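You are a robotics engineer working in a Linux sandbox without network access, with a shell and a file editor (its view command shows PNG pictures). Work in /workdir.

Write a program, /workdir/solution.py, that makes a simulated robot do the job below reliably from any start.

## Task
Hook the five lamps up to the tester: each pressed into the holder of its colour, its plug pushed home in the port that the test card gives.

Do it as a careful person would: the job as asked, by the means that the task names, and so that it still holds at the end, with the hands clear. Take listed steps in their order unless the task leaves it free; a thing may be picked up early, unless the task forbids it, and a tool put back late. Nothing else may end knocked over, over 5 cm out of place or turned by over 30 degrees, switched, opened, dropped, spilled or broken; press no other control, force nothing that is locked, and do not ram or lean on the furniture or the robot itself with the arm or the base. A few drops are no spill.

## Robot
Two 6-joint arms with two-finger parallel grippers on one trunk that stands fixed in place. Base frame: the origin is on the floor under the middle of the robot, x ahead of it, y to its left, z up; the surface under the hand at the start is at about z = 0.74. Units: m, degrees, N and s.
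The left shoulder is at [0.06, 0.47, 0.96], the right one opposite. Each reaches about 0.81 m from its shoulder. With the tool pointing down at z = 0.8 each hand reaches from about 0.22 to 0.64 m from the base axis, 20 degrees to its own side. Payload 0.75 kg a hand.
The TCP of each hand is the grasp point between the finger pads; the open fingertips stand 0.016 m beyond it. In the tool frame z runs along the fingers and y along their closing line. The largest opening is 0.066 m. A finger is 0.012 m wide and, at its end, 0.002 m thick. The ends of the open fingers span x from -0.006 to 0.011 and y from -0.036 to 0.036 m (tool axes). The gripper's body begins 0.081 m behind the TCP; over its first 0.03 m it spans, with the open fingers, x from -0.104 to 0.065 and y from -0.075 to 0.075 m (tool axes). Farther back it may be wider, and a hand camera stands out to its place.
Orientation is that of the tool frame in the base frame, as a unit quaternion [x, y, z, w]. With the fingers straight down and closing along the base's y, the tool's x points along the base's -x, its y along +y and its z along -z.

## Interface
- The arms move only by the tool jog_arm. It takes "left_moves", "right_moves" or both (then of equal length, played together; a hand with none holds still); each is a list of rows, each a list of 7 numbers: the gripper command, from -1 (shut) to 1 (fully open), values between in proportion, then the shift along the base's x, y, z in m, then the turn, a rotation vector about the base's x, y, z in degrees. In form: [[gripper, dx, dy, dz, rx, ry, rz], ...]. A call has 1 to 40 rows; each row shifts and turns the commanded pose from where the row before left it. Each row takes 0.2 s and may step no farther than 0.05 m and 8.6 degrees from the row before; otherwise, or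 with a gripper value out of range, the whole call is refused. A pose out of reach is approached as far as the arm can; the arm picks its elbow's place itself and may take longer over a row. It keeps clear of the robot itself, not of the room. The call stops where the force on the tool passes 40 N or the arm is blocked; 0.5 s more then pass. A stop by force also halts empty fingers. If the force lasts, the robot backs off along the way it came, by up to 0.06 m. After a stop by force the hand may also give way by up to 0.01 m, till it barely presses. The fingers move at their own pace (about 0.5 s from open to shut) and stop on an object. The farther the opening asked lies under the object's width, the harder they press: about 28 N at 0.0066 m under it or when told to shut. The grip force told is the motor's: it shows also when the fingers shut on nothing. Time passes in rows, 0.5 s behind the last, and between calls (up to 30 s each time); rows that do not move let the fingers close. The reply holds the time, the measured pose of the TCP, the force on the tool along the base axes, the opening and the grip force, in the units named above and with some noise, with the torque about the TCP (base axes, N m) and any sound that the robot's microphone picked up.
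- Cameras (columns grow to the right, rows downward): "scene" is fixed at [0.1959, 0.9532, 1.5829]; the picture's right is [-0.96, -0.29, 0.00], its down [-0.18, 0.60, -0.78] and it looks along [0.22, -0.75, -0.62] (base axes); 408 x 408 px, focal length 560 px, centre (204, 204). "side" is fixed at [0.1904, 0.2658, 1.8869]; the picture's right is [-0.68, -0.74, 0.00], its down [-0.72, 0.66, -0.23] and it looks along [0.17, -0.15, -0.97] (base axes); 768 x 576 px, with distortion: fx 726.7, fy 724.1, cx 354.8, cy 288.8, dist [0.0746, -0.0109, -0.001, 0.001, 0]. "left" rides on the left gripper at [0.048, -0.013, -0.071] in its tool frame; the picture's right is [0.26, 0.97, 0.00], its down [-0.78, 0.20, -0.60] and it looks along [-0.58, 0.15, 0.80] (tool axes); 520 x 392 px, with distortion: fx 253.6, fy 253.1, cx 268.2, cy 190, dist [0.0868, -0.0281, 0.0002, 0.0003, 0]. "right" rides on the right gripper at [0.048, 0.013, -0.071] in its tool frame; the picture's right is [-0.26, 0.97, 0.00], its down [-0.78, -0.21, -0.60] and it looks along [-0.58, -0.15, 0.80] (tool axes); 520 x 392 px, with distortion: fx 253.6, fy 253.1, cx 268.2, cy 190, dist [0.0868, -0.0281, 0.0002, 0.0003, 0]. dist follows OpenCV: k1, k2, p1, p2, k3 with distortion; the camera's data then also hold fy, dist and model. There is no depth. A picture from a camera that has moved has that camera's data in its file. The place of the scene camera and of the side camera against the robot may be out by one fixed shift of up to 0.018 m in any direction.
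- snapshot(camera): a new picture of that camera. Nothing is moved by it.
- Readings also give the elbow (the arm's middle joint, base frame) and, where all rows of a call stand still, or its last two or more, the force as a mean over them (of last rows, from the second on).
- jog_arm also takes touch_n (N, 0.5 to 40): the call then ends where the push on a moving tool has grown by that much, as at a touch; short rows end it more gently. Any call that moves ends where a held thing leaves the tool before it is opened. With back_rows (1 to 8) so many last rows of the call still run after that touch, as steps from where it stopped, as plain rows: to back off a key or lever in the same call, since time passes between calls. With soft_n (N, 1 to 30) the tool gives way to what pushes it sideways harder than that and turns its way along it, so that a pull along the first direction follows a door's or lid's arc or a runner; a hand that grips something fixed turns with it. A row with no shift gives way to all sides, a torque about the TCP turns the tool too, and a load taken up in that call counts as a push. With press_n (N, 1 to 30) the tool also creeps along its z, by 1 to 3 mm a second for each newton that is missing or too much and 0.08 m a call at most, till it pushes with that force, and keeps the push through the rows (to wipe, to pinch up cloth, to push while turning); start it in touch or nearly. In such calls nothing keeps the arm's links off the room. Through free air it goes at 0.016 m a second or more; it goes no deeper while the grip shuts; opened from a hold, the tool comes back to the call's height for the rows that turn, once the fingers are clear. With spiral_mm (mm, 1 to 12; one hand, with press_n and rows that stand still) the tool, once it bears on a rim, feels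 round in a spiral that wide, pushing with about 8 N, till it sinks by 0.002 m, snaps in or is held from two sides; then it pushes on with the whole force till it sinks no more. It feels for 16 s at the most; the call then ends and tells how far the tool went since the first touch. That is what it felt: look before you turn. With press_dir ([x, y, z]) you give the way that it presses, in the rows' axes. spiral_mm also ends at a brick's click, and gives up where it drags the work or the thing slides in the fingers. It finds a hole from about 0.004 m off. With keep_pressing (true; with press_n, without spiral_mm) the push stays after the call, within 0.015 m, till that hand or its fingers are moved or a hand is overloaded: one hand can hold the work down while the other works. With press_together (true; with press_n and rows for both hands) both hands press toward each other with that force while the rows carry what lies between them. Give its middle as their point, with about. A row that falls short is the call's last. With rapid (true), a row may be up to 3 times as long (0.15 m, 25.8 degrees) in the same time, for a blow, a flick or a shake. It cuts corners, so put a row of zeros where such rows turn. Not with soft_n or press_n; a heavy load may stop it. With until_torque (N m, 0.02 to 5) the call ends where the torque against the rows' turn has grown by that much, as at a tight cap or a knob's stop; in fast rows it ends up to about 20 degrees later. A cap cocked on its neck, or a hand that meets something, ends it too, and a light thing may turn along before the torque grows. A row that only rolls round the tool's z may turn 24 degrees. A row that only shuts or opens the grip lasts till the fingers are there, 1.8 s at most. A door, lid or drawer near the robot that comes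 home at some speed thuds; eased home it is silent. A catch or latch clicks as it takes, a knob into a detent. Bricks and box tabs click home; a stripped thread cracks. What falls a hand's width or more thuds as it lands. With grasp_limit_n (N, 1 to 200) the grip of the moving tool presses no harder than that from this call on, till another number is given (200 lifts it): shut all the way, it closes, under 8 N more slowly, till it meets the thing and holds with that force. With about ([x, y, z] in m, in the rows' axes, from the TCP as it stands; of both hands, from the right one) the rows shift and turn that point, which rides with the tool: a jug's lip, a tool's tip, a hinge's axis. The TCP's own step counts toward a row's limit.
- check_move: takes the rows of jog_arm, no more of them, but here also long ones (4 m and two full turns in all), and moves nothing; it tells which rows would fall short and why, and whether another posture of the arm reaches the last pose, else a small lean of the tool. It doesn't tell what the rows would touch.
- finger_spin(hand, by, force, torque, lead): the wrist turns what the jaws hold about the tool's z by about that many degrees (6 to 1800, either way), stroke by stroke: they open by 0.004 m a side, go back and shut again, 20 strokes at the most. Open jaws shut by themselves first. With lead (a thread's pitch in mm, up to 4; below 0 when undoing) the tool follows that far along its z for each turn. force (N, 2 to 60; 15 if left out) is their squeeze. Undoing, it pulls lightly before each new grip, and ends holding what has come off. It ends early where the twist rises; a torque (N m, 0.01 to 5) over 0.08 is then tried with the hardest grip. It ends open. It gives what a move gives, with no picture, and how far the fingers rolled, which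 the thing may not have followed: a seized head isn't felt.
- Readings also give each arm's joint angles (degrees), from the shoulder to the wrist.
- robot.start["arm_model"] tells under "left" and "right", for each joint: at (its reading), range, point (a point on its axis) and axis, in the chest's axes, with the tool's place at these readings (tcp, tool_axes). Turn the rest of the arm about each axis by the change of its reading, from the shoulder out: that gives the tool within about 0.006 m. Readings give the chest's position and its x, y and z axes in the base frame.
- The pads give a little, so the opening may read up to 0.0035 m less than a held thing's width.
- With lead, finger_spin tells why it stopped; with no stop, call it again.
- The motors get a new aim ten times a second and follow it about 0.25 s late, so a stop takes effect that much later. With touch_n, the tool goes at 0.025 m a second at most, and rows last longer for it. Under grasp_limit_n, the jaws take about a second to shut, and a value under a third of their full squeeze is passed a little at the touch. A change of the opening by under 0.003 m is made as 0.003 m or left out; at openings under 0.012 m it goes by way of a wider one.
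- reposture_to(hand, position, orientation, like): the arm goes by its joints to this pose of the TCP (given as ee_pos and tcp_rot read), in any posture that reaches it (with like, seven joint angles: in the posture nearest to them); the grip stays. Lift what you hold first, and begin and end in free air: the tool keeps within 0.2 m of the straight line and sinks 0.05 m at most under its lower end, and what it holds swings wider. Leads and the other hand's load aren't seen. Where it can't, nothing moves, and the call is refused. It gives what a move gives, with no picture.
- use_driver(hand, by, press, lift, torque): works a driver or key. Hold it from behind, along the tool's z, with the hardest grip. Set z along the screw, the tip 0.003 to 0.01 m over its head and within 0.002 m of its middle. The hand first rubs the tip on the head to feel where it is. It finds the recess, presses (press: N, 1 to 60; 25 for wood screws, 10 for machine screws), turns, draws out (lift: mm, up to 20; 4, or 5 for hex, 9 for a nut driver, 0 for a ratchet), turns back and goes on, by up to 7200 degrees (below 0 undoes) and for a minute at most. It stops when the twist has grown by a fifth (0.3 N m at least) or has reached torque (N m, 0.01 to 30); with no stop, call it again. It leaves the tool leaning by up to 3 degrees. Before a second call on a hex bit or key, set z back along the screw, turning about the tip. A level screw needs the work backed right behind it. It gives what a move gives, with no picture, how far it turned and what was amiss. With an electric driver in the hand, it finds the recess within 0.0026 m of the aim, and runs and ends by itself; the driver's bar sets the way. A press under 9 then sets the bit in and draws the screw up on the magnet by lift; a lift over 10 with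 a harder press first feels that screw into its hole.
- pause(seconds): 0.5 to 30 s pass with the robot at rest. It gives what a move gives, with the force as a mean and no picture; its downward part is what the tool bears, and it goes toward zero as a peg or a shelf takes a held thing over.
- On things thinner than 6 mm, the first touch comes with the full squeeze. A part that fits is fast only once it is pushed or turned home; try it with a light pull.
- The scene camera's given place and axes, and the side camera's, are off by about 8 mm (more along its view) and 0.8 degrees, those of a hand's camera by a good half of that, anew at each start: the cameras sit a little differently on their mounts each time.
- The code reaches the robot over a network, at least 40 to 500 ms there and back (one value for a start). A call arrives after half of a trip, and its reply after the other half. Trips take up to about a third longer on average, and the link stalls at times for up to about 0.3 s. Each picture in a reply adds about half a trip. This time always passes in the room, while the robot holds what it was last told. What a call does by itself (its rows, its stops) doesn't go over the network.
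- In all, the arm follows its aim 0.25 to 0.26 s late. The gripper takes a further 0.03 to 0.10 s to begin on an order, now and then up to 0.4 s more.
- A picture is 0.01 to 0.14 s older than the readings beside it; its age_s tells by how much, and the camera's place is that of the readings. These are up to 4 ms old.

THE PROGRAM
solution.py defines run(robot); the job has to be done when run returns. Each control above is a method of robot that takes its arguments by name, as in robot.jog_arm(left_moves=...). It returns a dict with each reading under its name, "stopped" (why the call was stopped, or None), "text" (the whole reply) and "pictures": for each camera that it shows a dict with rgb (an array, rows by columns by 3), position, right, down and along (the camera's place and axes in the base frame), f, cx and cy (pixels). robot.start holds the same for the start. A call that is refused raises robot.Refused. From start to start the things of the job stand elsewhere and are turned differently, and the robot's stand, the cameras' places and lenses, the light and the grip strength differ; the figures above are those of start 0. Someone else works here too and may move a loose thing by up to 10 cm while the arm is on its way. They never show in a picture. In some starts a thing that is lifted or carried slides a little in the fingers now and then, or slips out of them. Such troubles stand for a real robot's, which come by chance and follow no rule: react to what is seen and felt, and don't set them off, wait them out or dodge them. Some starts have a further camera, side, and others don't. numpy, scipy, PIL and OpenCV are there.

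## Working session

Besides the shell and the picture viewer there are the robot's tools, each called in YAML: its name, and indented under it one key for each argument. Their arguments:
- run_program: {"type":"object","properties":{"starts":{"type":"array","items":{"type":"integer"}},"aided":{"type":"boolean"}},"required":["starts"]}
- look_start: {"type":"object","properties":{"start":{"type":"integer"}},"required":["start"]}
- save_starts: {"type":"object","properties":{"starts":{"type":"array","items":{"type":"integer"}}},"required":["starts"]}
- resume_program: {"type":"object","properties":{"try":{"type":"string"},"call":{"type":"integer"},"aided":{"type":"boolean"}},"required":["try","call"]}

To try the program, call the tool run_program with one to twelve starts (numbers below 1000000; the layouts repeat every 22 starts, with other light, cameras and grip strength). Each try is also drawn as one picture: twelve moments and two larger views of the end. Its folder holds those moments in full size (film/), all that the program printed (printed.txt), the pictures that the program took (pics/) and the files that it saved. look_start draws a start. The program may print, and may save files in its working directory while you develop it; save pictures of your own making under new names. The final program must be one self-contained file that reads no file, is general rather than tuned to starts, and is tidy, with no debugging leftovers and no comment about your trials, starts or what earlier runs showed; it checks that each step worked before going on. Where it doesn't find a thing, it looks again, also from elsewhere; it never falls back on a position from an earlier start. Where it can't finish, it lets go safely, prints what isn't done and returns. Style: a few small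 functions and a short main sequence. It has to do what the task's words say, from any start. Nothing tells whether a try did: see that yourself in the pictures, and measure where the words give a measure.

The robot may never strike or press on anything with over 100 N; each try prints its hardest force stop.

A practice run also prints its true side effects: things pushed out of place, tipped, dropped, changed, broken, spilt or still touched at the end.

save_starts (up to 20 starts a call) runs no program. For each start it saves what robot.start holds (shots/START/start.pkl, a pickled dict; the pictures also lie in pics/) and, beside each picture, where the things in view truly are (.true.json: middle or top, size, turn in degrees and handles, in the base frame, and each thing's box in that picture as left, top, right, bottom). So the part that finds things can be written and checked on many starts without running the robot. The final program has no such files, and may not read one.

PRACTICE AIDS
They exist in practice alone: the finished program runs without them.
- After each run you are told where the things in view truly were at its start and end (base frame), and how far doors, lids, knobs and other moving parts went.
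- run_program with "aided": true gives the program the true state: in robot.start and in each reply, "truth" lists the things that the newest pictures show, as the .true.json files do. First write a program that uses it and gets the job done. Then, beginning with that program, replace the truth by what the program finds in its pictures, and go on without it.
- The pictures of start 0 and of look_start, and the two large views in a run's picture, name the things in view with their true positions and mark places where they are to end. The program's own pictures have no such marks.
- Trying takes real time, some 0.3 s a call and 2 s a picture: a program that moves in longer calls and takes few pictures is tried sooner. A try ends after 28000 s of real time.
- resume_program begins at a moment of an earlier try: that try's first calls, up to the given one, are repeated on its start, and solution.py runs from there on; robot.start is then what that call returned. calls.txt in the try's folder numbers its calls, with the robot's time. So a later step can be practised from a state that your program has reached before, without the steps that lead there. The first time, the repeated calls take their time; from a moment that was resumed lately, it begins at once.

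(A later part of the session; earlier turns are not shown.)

```bash
cd /workdir && wc -l w/p*.py && cat w/p3_arm.py
```

```text
  403 w/p1_see.py
   73 w/p2_card.py
  150 w/p3_arm.py
  418 w/p4_job.py
 1044 total


# ---------------------------------------------------------------- the arms

class Setback(Exception):
    """A step that did not go as planned."""


class Arm:
    JOINTS = [0, 1, 3, 4, 5, 6]
    LOW, HIGH = np.array([[-170, -95, 20, -150, 12, -165], [170, 62, 168, 150, 120, 165]])
    PLAY = np.radians([0.35, 1.45, 0.95])                 # how far friction lets a big joint's aim go to and fro without moving it
    GIVE = np.radians([0.5, 0.32, 0.38, 3, 0.65, 3])    # how far each joint gives for one N m

    def __init__(self, robot, side):
        self.robot, self.side = robot, side
        model, chest = robot.start['arm_model'][side], np.array(robot.start['chest position'])
        self.zero = np.radians(model['at'])[self.JOINTS]
        self.points, self.axes = np.array(model['point'])[self.JOINTS] + chest, unit(np.array(model['axis'])[self.JOINTS])
        self.tool = pose(model['tcp'] + chest, Rotation.from_matrix(np.transpose(model['tool_axes'])).as_matrix())
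        self.shoulder = self.points[1]
        self.grip, self.snapped, self.slack, self.load = 1.0, False, self.PLAY / 2, np.zeros(3)
        self.note(robot.start)
        self.mount = inv(self.pose) @ camera_of(robot.start['pictures'][side])
        self.true_mount = None
        self.rest = pose([0.3, 1.1 * self.shoulder[1], 1.0]) @ leaning(0, 0)

    def note(self, reply):
        def get(name):
            return np.array(reply[f'{self.side}_{name}'])
        self.pose = pose(get('ee_pos'), Rotation.from_quat(get('tcp_rot')).as_matrix())
        self.joints, self.opening = np.radians(get('joint angles'))[self.JOINTS], float(get('opening'))
        self.force = get('ft_force')
        self.snapped |= 'snap' in str(reply.get('heard'))

    def forward(self, q):
        """The tool's pose at these joint angles, and how it moves with each of them."""
        M, axes, points = np.eye(4), [], []
        for axis, point, R in zip(self.axes, self.points, Rotation.from_rotvec(self.axes * (q - self.zero)[:, None]).as_matrix()):
            axes.append(M[:3, :3] @ axis)
            points.append(place(M, point))
            M = M @ pose(point - R @ point, R)
        M = M @ self.tool
        return M, np.r_[np.cross(axes, M[:3, 3] - np.array(points)).T, np.transpose(axes)]

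    def jacobian(self):
        return self.forward(self.joints)[1]

    def solve(self, tools):
        """The joint angles for each of some tool poses, with the elbow up and the wrist bent down."""
        elbow, wrist = self.points[2], self.points[4]
        a, b = norm(elbow - self.shoulder), norm(wrist - elbow)

        def angles(d):
            r = np.clip(norm(d, axis=1), abs(a - b) + 0.001, a + b - 1e-9)
            return np.c_[np.arctan2(d[:, 1], d[:, 0]) * np.sign(self.axes[0, 2]),
                         -np.arcsin(unit(d)[:, 2]) - np.arccos((a * a + r * r - b * b) / (2 * a * r)), -np.arccos((a * a + b * b - r * r) / (2 * a * b))]
        turns = angles((tools @ inv(self.tool) @ np.r_[wrist, 1])[:, :3] - self.shoulder) - angles(wrist[None] - self.shoulder)
        R = Rotation.from_rotvec(turns[:, :1] * self.axes[0]) * Rotation.from_rotvec(turns[:, 1:] @ self.axes[1:3])
        straight, J = self.forward(np.r_[self.zero[:3], 0, 0, 0])
        F = np.c_[J[3:, 3:5], np.cross(J[3:, 3], J[3:, 4])]
        return np.c_[self.zero[:3] + turns, Rotation.from_matrix(F.T @ R.inv().as_matrix() @ tools[:, :3, :3] @ straight[:3, :3].T @ F).as_euler('XYX')]

    def strain(self, tools):
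        """A cost for each tool pose that grows towards the joints' limits and the singular postures; 1 at the edge of what works."""
        q = np.degrees(self.solve(tools))
        return np.exp(np.minimum(-np.minimum(q - self.LOW, self.HIGH - q) / 10, 5)).sum(1)

    def jog(self, steps):
        """Moves the aim by these steps, and keeps track of the slack that each big joint has left before it would move forwards."""
        start, joints = self.pose, self.joints
        rows = [[self.grip, *map(float, np.r_[step[:3], np.degrees(step[3:])])] for step in steps]
        for first in range(0, len(rows), 40):
            reply = self.robot.jog_arm(**{self.side + '_moves': rows[first:first + 40]})
            self.note(reply)
            if reply['stopped']:
                self.slack, self.load = self.PLAY / 2, np.zeros(3)
                raise Setback(f'the {self.side} arm was stopped')
        moved = (self.joints - joints)[:3]
        taken_up = np.linalg.lstsq(self.jacobian(), np.sum(steps, 0) - gap(start, self.pose), rcond=None)[0][:3]
        self.slack = np.where(abs(moved) > np.radians(0.15), self.PLAY * (moved < 0), np.clip(self.slack - taken_up, 0, self.PLAY))

    @staticmethod
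    def split(step, stride=0.03):
        n = int(max(norm(step[:3]) / stride, np.degrees(norm(step[3:])) / 8.4)) + 1
        return [step / n] * n

    def stiffly(self, shift):
        """The step that makes this shift with the wrist held still, so that its friction plays no part."""
        J = self.jacobian()[:, :3]
        return J @ np.linalg.solve(J[:3], shift)

    def shift(self, step, stride=0.02):
        """Moves the tool by a step, slack included."""
        J = self.jacobian()
        wish = np.linalg.lstsq(J, step, rcond=None)[0][:3]
        extra = (self.slack - self.PLAY * (wish < 0)) * (abs(wish) > np.radians(0.06))
        self.jog(self.split(step + J[:, :3] @ extra, stride))

    def go(self, target, within=0.004, stride=0.02, tries=6):
        """Moves straight to a pose and corrects until the readings are that near it; ends early if the hand is held up."""
        held_up = 0
        for _ in range(tries):
            start, step = self.pose, gap(self.pose, target)
            if held_up == 2 or norm(step[:3]) < within and np.degrees(norm(step[3:])) < 1.5 + 200 * within:
                break
            self.shift(self.stiffly(step[:3]) if norm(step[:3]) < 0.006 and norm(step[3:]) < np.radians(1.5) else step, stride)
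            held_up += norm(step[:3]) > 0.003 and apart(start, self.pose) < 0.25 * norm(step[:3])
        return apart(self.pose, target)

    def travel(self, target, within=0.008):
        """Goes to a pose above the things, turning as even joint motion would, which keeps the wrist from flipping."""
        up, over = (pose(max(CLEAR - M[2, 3], 0) * Z) @ M for M in (self.pose, target))
        start, end = self.solve(np.array([up, over]))
        way, swing = over[:3, 3] - up[:3, 3], np.degrees(abs(end - start))
        shares = np.linspace(0, 1, int(max(norm(way) / 0.03, swing.sum() / 14, swing.max() / 8)) + 2)[1:-1]
        path = [self.pose, up, *(pose(up[:3, 3] + t * way, self.forward(start + t * (end - start))[0][:3, :3]) for t in shares), over, target]
        self.jog([row for step in map(gap, path, path[1:]) if step.any() for row in self.split(step)])
        self.go(target, within, tries=3)

    def bear(self, push, advance=np.zeros(3)):
        """Sets the aim as far beyond the tool as the joints give under a push, which makes the push a straight one."""
        J = self.jacobian()
        before, after = (self.forward(self.joints + self.GIVE * (force @ J[:3]))[0] for force in (self.load, push))
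        self.load = push
        self.jog(self.split(gap(before, after) + self.stiffly(advance), 0.006))

    def set_opening(self, opening):
        grip = float(np.clip(opening / 0.033 - 1, -1, 1))
        if grip != self.grip:
            self.grip = grip
            self.jog([np.zeros(6)])

    def look(self):
        picture = self.robot.snapshot(camera=self.side)['pictures'][self.side]
        self.pose = camera_of(picture) @ inv(self.mount)
        if self.true_mount is None:
            self.calibrate(View(picture, camera_of(picture)))
        view = View(picture, self.pose @ (self.mount if self.true_mount is None else self.true_mount))
        for side, hull in itertools.product((-1, 1), FINGER_HULLS):
            view.hide(place(self.pose, (hull + [0, self.opening / 2, 0]) * [1, side, 1]))
        view.expose()
        return view

    def calibrate(self, view):
        """Finds where the camera truly sits on the gripper, from where the fingers show."""
        pivot = pose(self.mount[:3, 3])
        fingers, _ = fit(view, finger_model(self.opening, pivot[:3, 3]), self.pose @ pivot, [5, 5, 5, 0.25, 0.25, 0.25], 0.7)
        if fingers is not None:
            self.true_mount = pivot @ inv(fingers) @ view.camera
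```

```bash
cd /workdir && cat w/p4_job.py
```

```text
# ---------------------------------------------------------------- planning

def hand_points(opening):
    """Points along the gripper's outermost edges, in the tool's frame."""
    y = opening / 2
    edges = [([-0.004, y + 0.001, 0.017], [-0.028, y + 0.008, -0.06]), ([0.01, y + 0.002, 0.017], [0.02, y + 0.026, -0.03]),
             ([0.02, y + 0.026, -0.03], [0.02, 0.078, -0.075]), ([0.02, 0.078, -0.075], [-0.035, 0.078, -0.075]),
             ([-0.035, 0.078, -0.075], [-0.11, 0.02, -0.075]), ([0.03, 0.015, -0.055], [0.07, 0.025, -0.07]), ([0.07, 0.025, -0.07], [0.045, 0.03, -0.2])]
    half = np.vstack([np.linspace(a, b, 6) for a, b in edges])
    return np.vstack([half, half * [1, -1, 1]])


def clearance(tools, opening, boxes):
    """The least distance from the hand to the boxes (pose of the middle, half sizes) for each tool pose."""
    points = hand_points(opening) @ tools[:, :3, :3].swapaxes(1, 2) + tools[:, None, :3, 3]
    beyond = np.array([abs(place(inv(M), points)) - half for M, half in boxes])
    return (norm(np.maximum(beyond, 0), axis=3) + np.minimum(beyond.max(3), 0)).min((0, 2))


def back(distance):
    return pose(-distance * Z)


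def upright(M):
    return M[2, 0] < -0.7


def in_socket(goal):
    return goal[2, 3] > -0.04


class Move:
    """One hand's way of taking a thing to a goal in the tester's frame: the angle of its grip, and its roll at either end."""

    def __init__(self, cost, arm, goal, angle, pick_roll, put_roll):
        self.cost, self.arm, self.goal, self.angle = cost, arm, goal, angle
        self.pick_roll, self.put_roll = turn('X', pick_roll), turn('X', put_roll)


class Job:
    ROLLS = np.arange(-180, 180, 10)

    def __init__(self, robot):
        self.arms = [Arm(robot, side) for side in ('left', 'right')]
        self.lamps, self.plugs = ({colour: kind(colour) for colour in PAINT} for kind in (Lamp, Plug))
        self.things = [*self.lamps.values(), *self.plugs.values()]
        self.tester = self.colours = None

    def obstacles(self, thing=None):
        boxes = [(pose([0, 0, 0.6]), [0.183, 0.6, 0.235])]
        if self.tester is not None:
            boxes.append((self.tester @ pose(-0.0275 * Z), [0.055, 0.13, 0.0275]))
        return boxes + [(lamp.pose @ pose(-0.019 * X), [0.019, 0.0105, 0.0105]) for lamp in self.lamps.values() if lamp is not thing and lamp.pose is not None]

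    def grip_costs(self, arm, thing, M, lying):
        """The cost of holding the thing at pose M, for each of its grips and each roll about its axis."""
        rolls = np.array([M @ turn('X', roll) for roll in self.ROLLS])
        tools = (rolls @ np.array([thing.grip(angle, lying) for angle in thing.ANGLES])[:, None]).reshape(-1, 4, 4)
        table = (pose([0.4, 0, min(TABLE, M[2, 3] - 0.006) - 0.11]), [1, 1, 0.1])
        room = clearance(tools, thing.OPENING, self.obstacles(thing) + [table])
        askew = tools[:, 2, 1] / (0.25 if M[2, 3] < TABLE + 0.018 else 0.7)
        cost = arm.strain(tools) + 0.5 * arm.strain(tools @ back(0.09)) + 0.6 * np.exp(np.minimum(-room / 0.004, 5)) + askew ** 2
        return (cost + 100 * (tools[:, 2, 2] > -0.45)).reshape(len(thing.ANGLES), -1)

    def best_move(self, thing, start, goal):
        """The easiest way for one hand to take the thing from a pose to a goal. A lamp's lead should end up towards the robot."""
        liking = np.minimum(list(thing.ANGLES.values()), 50 if in_socket(goal) else 0.3)[:, None, None]
        first, last = self.ROLLS[:, None], self.ROLLS
        twist = upright(start) * ((first / 60) ** 4 + ((last - first) / 70) ** 2) + upright(goal) * (last / 110) ** 2
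        corners = 100 * isinstance(thing, Plug) * (first % 90)
        moves = []
        for arm in self.arms:
            pick, put = (self.grip_costs(arm, thing, M, not upright(start)) for M in (start, self.tester @ goal))
            cost = pick[:, :, None] + put[:, None] + liking + twist + corners
            a, i, j = np.unravel_index(cost.argmin(), cost.shape)
            moves.append(Move(cost.min(), arm, goal, list(thing.ANGLES)[a], self.ROLLS[i], self.ROLLS[j]))
        return min(moves, key=lambda move: move.cost)

    def by_way_of(self, thing, stop, home):
        """The first of two moves that take a thing home with a stop on the way, at the cost of both."""
        move = self.best_move(thing, thing.pose, stop)
        move.cost += 1 + self.best_move(thing, self.tester @ stop, home).cost
        return move

    def stops(self, thing):
        """Where a thing can be put down for another grip: in a free holder, or on the table in front of the tester."""
        taken = [lamp.seat for lamp in self.lamps.values() if lamp.seat is not None]
        holders = [holder(k) for k in range(5) if isinstance(thing, Lamp) and all(apart(holder(k), seat) > 0.01 for seat in taken)]
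        spots = [pose([-0.14, y, thing.WIDTH / 2 - 0.055]) @ turn('Z', yaw) for y in (-0.08, 0, 0.08) for yaw in (-50, 0, 50)]
        return holders + ([] if upright(thing.pose) else spots)

    def plan(self, thing, home):
        moves = [self.best_move(thing, thing.pose, home)]
        if moves[0].cost > 2:
            moves += [self.by_way_of(thing, stop, home) for stop in self.stops(thing)]
        return min(moves, key=lambda move: move.cost)

    def order(self, ports):
        """The order of the colours that leaves a free holder for each hand-over, and few leads hanging over ports still to be used."""
        homes, costs = {colour: k for k, colour in enumerate(self.colours)}, {}
        for (colour, lamp), k in itertools.product(self.lamps.items(), range(5)):
            home = holder(homes[colour])
            costs[colour, k] = 0 if lamp.pose is None else (self.best_move(lamp, lamp.pose, home) if k == homes[colour] else self.by_way_of(lamp, holder(k), home)).cost

        def cost(order):
            free = [{homes[colour] for colour in order[i:]} for i in range(5)]
            return sum(min(costs[colour, k] for k in empty) + 0.5 * (ports[colour] not in empty) for colour, empty in zip(order, free))
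        return min(itertools.permutations(self.colours), key=cost)

    # ------------------------------------------------------------ looking

    def use(self, arm):
        for other in self.arms:
            if other is not arm and apart(other.pose, other.rest) > 0.05:
                other.travel(other.rest, 0.03)
        return arm

    def overlook(self, spot, arms=None, distance=0.18):
        """A picture of a spot, taken by the hand that gets there most easily."""
        leans = grid(np.arange(-75, 76, 15), [0, 10, 20, 30, 40]).reshape(-1, 2)
        tools = np.array([pose(spot) @ leaning(*lean) @ pose([0.04, 0, -distance]) for lean in leans])
        liking = norm((leans - [0, 12]) / [60, 35], axis=1) ** 2 + np.exp(np.minimum(-clearance(tools, 0.066, self.obstacles()) / 0.015, 5))
        arm, costs = min(((arm, arm.strain(tools) + liking) for arm in arms or self.arms), key=lambda item: item[1].min())
        if arm.grip > -1:
            arm.grip = 1.0
        self.use(arm).travel(tools[costs.argmin()], 0.03)
        return arm.look()

    def see_tester(self, view, guesses, doubt):
        """Measures the tester anew, and with it what sits in it."""
        fits = [fit(view, tester_model(self.colours), guess, [doubt] * 3 + [doubt / 3] * 3, 0.4) for guess in guesses if guess is not None]
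        M, _ = max(fits, key=lambda item: item[1])
        if M is not None:
            self.tester = M
            for thing in self.things:
                thing.pose = thing.pose if thing.seat is None else M @ thing.seat
        return M is not None

    def find_tester(self, arms=None):
        middle = np.array([0.5, -0.03, TESTER_TOP]) if self.tester is None else self.tester[:3, 3]
        for shift in ([0, 0], [0.06, -0.1], [0.06, 0.1], [-0.05, -0.1], [-0.05, 0.1], [0.1, 0], [-0.1, 0]):
            view = self.overlook(middle + [*shift, 0] + 0.03 * X, arms, 0.22)
            guess, colours = spot_tester(view, self.colours)
            if guess is not None:
                self.colours = colours
                if self.see_tester(view, [guess], 7):
                    return
        raise Setback('the tester was not found')

    def read_card(self):
        """The port (from 0) for each colour. The fingers hide part of the card, so its two columns are read from different places."""
        colours = digits = None
        for ahead, side in itertools.product((0.12, 0.07, 0.17), (-0.13, 0.13, -0.2, 0.2, -0.06, 0.06)):
            if (digits if side < 0 else colours) is None:
                view = self.overlook(self.tester[:3, 3] + [ahead, side, 0], distance=0.22)
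                faces = [card_face(view, self.tester, yaw) for yaw in (0, -10, 10, -20, 20)]
                sure, reading = max((read_digits(*face) for face in faces), key=lambda item: item[0])
                digits = digits or (reading if sure > 0.45 else None)
                colours = colours or next(filter(None, (read_dots(*face) for face in faces)), None)
        if not (colours and digits):
            raise Setback('the test card could not be read')
        return dict(zip(colours, digits))

    def sight(self, view, thing, reach=1.0):
        """Looks for a thing in a picture, within reach of where it was."""
        lamp, last = self.lamps[thing.colour], thing.pose

        def allowed(spots, level):
            x, y, _ = place(inv(self.tester), spots).T
            ok = (norm(spots - view.eye, axis=1) < 0.4) & (((abs(x) < 0.065) & (abs(y) < 0.14)) == (level > TESTER_TOP))
            if thing is not lamp and lamp.pose is not None:
                ok &= (x < 0.08) & (norm(np.cross(unit(spots - view.eye), place(lamp.pose, lamp.MIDDLE) - view.eye), axis=1) > 0.025)
            for decoy in thing.decoys:
                ok &= norm(spots - decoy, axis=1) > 0.025
            return ok if last is None else ok & (norm(spots - last[:3, 3], axis=1) < reach)
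        best, stood = 0, thing is lamp and (last is None or upright(last))
        for score, guess in thing.candidates(view, allowed)[:4]:
            if upright(guess) and stood and last is not None:
                guess = pose(guess[:3, 3], last[:3, :3])
            M, share = thing.measure(view, guess, [5, 5, 5, 1, 3, 3] if upright(guess) else [4, 4, 5, 4, 4, 8])
            merit = share * score * (1 if upright(guess) == stood else 0.6)
            if merit > max(best, 0.2):
                best, thing.pose = merit, M
        return best > 0

    def survey(self):
        """Looks over the table until each lamp has shown, and where the plugs lie."""
        y = self.tester[1, 3]
        first = [[0.57, y - 0.27], [0.33, y - 0.12], [0.3, y + 0.2], [0.57, y + 0.3]]
        for i, spot in enumerate(first + sorted(AREA, key=lambda spot: abs(spot[0] - 0.55))):
            if i >= len(first) and all(lamp.pose is not None for lamp in self.lamps.values()):
                return
            view = self.overlook([*spot, TABLE + 0.02], distance=0.22)
            for thing in self.things:
                if thing.pose is None:
                    self.sight(view, thing)

    def find(self, thing):
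        """Looks for a thing where it should be, then farther and farther away."""
        lamp = self.lamps[thing.colour]
        expected = self.tester[:2, 3] - [0.2, 0] if thing.pose is None else thing.pose[:2, 3]
        if thing is not lamp and lamp.pose is not None:
            way = expected - lamp.pose[:2, 3]
            expected = lamp.pose[:2, 3] + unit(way) * min(norm(way), 0.28)
        for spot in [expected] + sorted(AREA, key=lambda spot: norm(spot - expected))[:14]:
            view = self.overlook([*spot, TABLE + 0.02])
            if thing is not lamp:
                self.see_tester(view, [self.tester], 9)
            if self.sight(view, thing):
                return
        raise Setback(f'the {thing.name} was not found')

    # ------------------------------------------------------------ handling

    def approach(self, thing, home):
        """Brings a hand to where it can take the thing, and plans anew on what it sees from there."""
        move = self.plan(thing, home)
        for _ in range(4):
            if move.cost > 12:
                raise Setback(f'no hand can get at the {thing.name}')
            arm = self.use(move.arm)
            arm.grip = thing.OPENING / 0.033 - 1
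            arm.travel(thing.pose @ move.pick_roll @ thing.grip(move.angle, not upright(thing.pose)) @ back(0.09))
            view = arm.look()
            thing.seat = None
            if not self.sight(view, thing, 0.15):
                raise Setback(f'the {thing.name} is not where it was')
            for lamp in self.lamps.values():
                if lamp is not thing and lamp.seat is None and lamp.pose is not None and apart(lamp.pose, thing.pose) < 0.15:
                    self.sight(view, lamp, 0.15)
            self.see_tester(view, [self.tester], 6)
            move = self.plan(thing, home)
            step = gap(arm.pose, thing.pose @ move.pick_roll @ thing.grip(move.angle, not upright(thing.pose)) @ back(0.09))
            if move.arm is arm and norm(step[:3]) < 0.045 and norm(step[3:]) < 0.5:
                return move
        raise Setback(f'the {thing.name} could not be made out')

    def pick(self, thing, move):
        """Shuts the hand on the thing; gives the thing's pose in the tool's frame."""
        arm, grip = move.arm, move.pick_roll @ thing.grip(move.angle, not upright(thing.pose))
        arm.go(thing.pose @ grip @ back(0.033), 0.003)
        M, _ = thing.measure(arm.look(), thing.pose, [4, 4, 4, 1, 2, 2] if upright(thing.pose) else [4, 4, 4, 2, 2, 5])
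        if M is None:
            raise Setback(f'the {thing.name} does not show from near by')
        thing.pose = M
        arm.go(M @ grip @ back(0.008), 0.0015, 0.01, 4)
        if arm.go(M @ grip, 0.001, 0.01, 4) > 0.005:
            raise Setback(f'the fingers did not get round the {thing.name}')
        arm.set_opening(0)
        if abs(arm.opening + 0.001 - thing.WIDTH) > 0.003:
            arm.set_opening(thing.OPENING)
            raise Setback(f'the {thing.name} was not gripped')
        held = inv(move.pick_roll) @ grip
        held[[0, 2], 3] = (inv(M @ move.pick_roll) @ arm.pose)[[0, 2], 3]
        return inv(held)

    def lift(self, thing, arm):
        """Draws the thing out of its socket or off the table."""
        plugged = upright(thing.pose) or abs(place(inv(self.tester), thing.pose[:3, 3]) - [-0.06, 0, -0.03])[[0, 2]].max() < 0.01
        arm.jog(arm.split(np.r_[-0.035 * thing.pose[:3, 0] if plugged else 0.035 * Z, 0, 0, 0], 0.008))

    def line_up(self, thing, move, held):
        """Brings the pin just in front of its socket, by looking at both; gives the thing's pose in the tool's frame."""
        arm = move.arm

        def aim(distance):
            return self.tester @ move.goal @ move.put_roll @ pose(-(thing.PIN + distance) * X) @ inv(held)

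        def see_held(view):
            M, _ = thing.measure(view, arm.pose @ held, [3, 0.4, 2, 1, 5, 1])
            return held if M is None else inv(arm.pose) @ M
        for attempt in range(3):
            arm.travel(pose(place(self.tester, [-0.015, move.goal[1, 3], 0]), aim(0)[:3, :3]) @ back(0.12))
            view, before = arm.look(), self.tester
            if not self.see_tester(view, [self.tester, spot_tester(view, self.colours)[0]], 8):
                self.find_tester([arm])
            elif apart(before, self.tester) < 0.035:
                break
        held = see_held(view)
        arm.go(pose(0.035 * Z) @ aim(0.02), 0.02)
        for attempt in range(3):
            arm.go(aim(0.01), 0.003, 0.012)
            view, before = arm.look(), aim(0.01)
            if not self.see_tester(view, [self.tester], 3):
                raise Setback('the tester does not show from near by')
            held = see_held(view)
            if apart(before, aim(0.01)) < 0.004:
                break
        arm.go(aim(0.006), 0.002, 0.01, 3)
        return held

    def poke(self, arm, socket, pin, beside, depth):
        """Steers the pin's tip to just before the socket and moves it in, as deep as asked or until it is held up.
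        Tells whether it went in; if not, the hand has backed off."""
        def tip():
            return place(inv(socket) @ arm.pose, pin)
        for _ in range(8):
            error = np.r_[-0.0025, beside] - tip()
            if norm(error * [0.45, 1, 1]) < 0.0008:
                break
            arm.shift(arm.stiffly(socket[:3, :3] @ error))
        step, ahead = arm.stiffly(0.003 * socket[:3, 0]), 0
        for i in range(12):
            before = tip()[0]
            arm.jog([step]) if i else arm.shift(step)
            ahead = max(ahead + 0.003 - (tip()[0] - before), 0)
            if tip()[0] > depth or ahead > 0.008:
                break
        if tip()[0] < 0.0025:
            arm.jog([-step * ahead / 0.003])
            arm.shift(-1.3 * step)
        return tip()[0] > 0.0025

    def press_home(self, arm, way, limit):
        """Pushes harder step by step until the pin snaps in, or until the hand has gone so far that the tester must be sliding."""
        start = last = arm.pose
        for newtons in np.arange(3, 31, 2.5):
            if arm.snapped or gap(start, arm.pose)[:3] @ way > limit:
                break
            gone, last = max(gap(last, arm.pose)[:3] @ way, 0), arm.pose
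            arm.bear(newtons * way, gone * way)
        arm.bear(np.zeros(3))

    def push(self, thing, move, held, home):
        """Feels the pin into its socket and, if that is its home, presses it in; tells whether the pin went in."""
        arm, socket, pin = move.arm, self.tester @ move.goal, place(held, thing.PIN * X)
        arm.snapped = False
        if not any(self.poke(arm, socket, pin, beside, thing.PIN - 0.005) for beside in 0.001 * np.array([[0, 0], [0, 0], [0, 1.5], [0, -1.5]])):
            return False
        if move.goal is home:
            self.press_home(arm, socket[:3, 0], thing.PIN + 0.008 - place(inv(socket) @ arm.pose, pin)[0])
        return True

    def let_go(self, arm):
        arm.set_opening(arm.opening + 0.018)
        arm.jog(arm.split(gap(arm.pose, arm.pose @ back(0.06)), 0.015))

    def set_down(self, arm, tool):
        """Lowers what the hand holds until it touches the table, and lets go."""
        arm.travel(pose(0.018 * Z) @ tool)
        arm.go(pose(0.004 * Z) @ tool, 0.002)
        self.let_go(arm)

    def seated(self, thing, view):
        """Whether the thing shows at home in its seat; None if that can't be made out."""
        if self.see_tester(view, [self.tester], 4):
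            M, _ = thing.measure(view, self.tester @ thing.seat, [4, 1.5, 1.5, 3, 2, 2])
            if M is not None:
                return (inv(self.tester @ thing.seat) @ M)[0, 3] > -0.0035

    def put(self, thing, move, held, home):
        """Puts the thing down at the move's goal; tells whether it is at home now."""
        arm = move.arm
        if not in_socket(move.goal):
            self.set_down(arm, self.tester @ move.goal @ move.put_roll @ inv(held))
            thing.pose = self.tester @ move.goal
            return False
        for attempt in range(3):
            held = self.line_up(thing, move, held)
            if self.push(thing, move, held, home):
                break
            arm.jog(arm.split(np.r_[-0.025 * (self.tester @ move.goal)[:3, 0], 0, 0, 0], 0.008))
        else:
            raise Setback(f'the {thing.name} did not find its socket')
        self.let_go(arm)
        thing.seat = move.goal @ move.put_roll @ (inv(move.pick_roll) if upright(move.goal) else np.eye(4))
        thing.pose = self.tester @ thing.seat
        return move.goal is home and (self.seated(thing, arm.look()) or arm.snapped)

    def recover(self, thing):
        """After a setback: what is still held is set down in front of the tester, and the hands rise."""
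        for arm in self.arms:
            if arm.grip == -1 and self.tester is not None:
                if arm.opening > 0.006:
                    self.set_down(arm, pose(place(self.tester, [-0.16, np.sign(arm.shoulder[1]) * 0.05, -0.02]), arm.pose[:3, :3]))
                thing.pose, thing.seat = pose([*arm.pose[:2, 3], TABLE]), None
            arm.set_opening(max(0.033 * (arm.grip + 1), 0.03))

    def mount(self, thing, home):
        """Takes a thing home, in as many moves and attempts as that needs; tells whether it got there."""
        lost = isinstance(thing, Plug) or thing.pose is None
        for attempt in range(7):
            try:
                if lost:
                    self.find(thing)
                move = self.approach(thing, home)
                held = self.pick(thing, move)
                self.lift(thing, move.arm)
                if self.put(thing, move, held, home):
                    return True
                lost = False
            except Setback as setback:
                print(f'{setback}; trying again')
                self.recover(thing)
                lost = True
        return False


AREA = list(grid([0.25, 0.37, 0.49, 0.61], np.arange(-0.45, 0.46, 0.15)).reshape(-1, 2))


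def run(robot):
    job, done = Job(robot), []
    try:
        job.find_tester()
        ports = job.read_card()
        job.survey()
        for colour in job.order(ports):
            for thing, home in ((job.lamps[colour], holder(job.colours.index(colour))), (job.plugs[colour], port(ports[colour]))):
                if job.mount(thing, home):
                    done.append(thing)
        job.use(None)
    except Setback as setback:
        print(setback)
    missing = [thing.name for thing in job.things if thing not in done]
    print('Not done: ' + ', '.join(missing) if missing else 'All five lamps are hooked up.')
```

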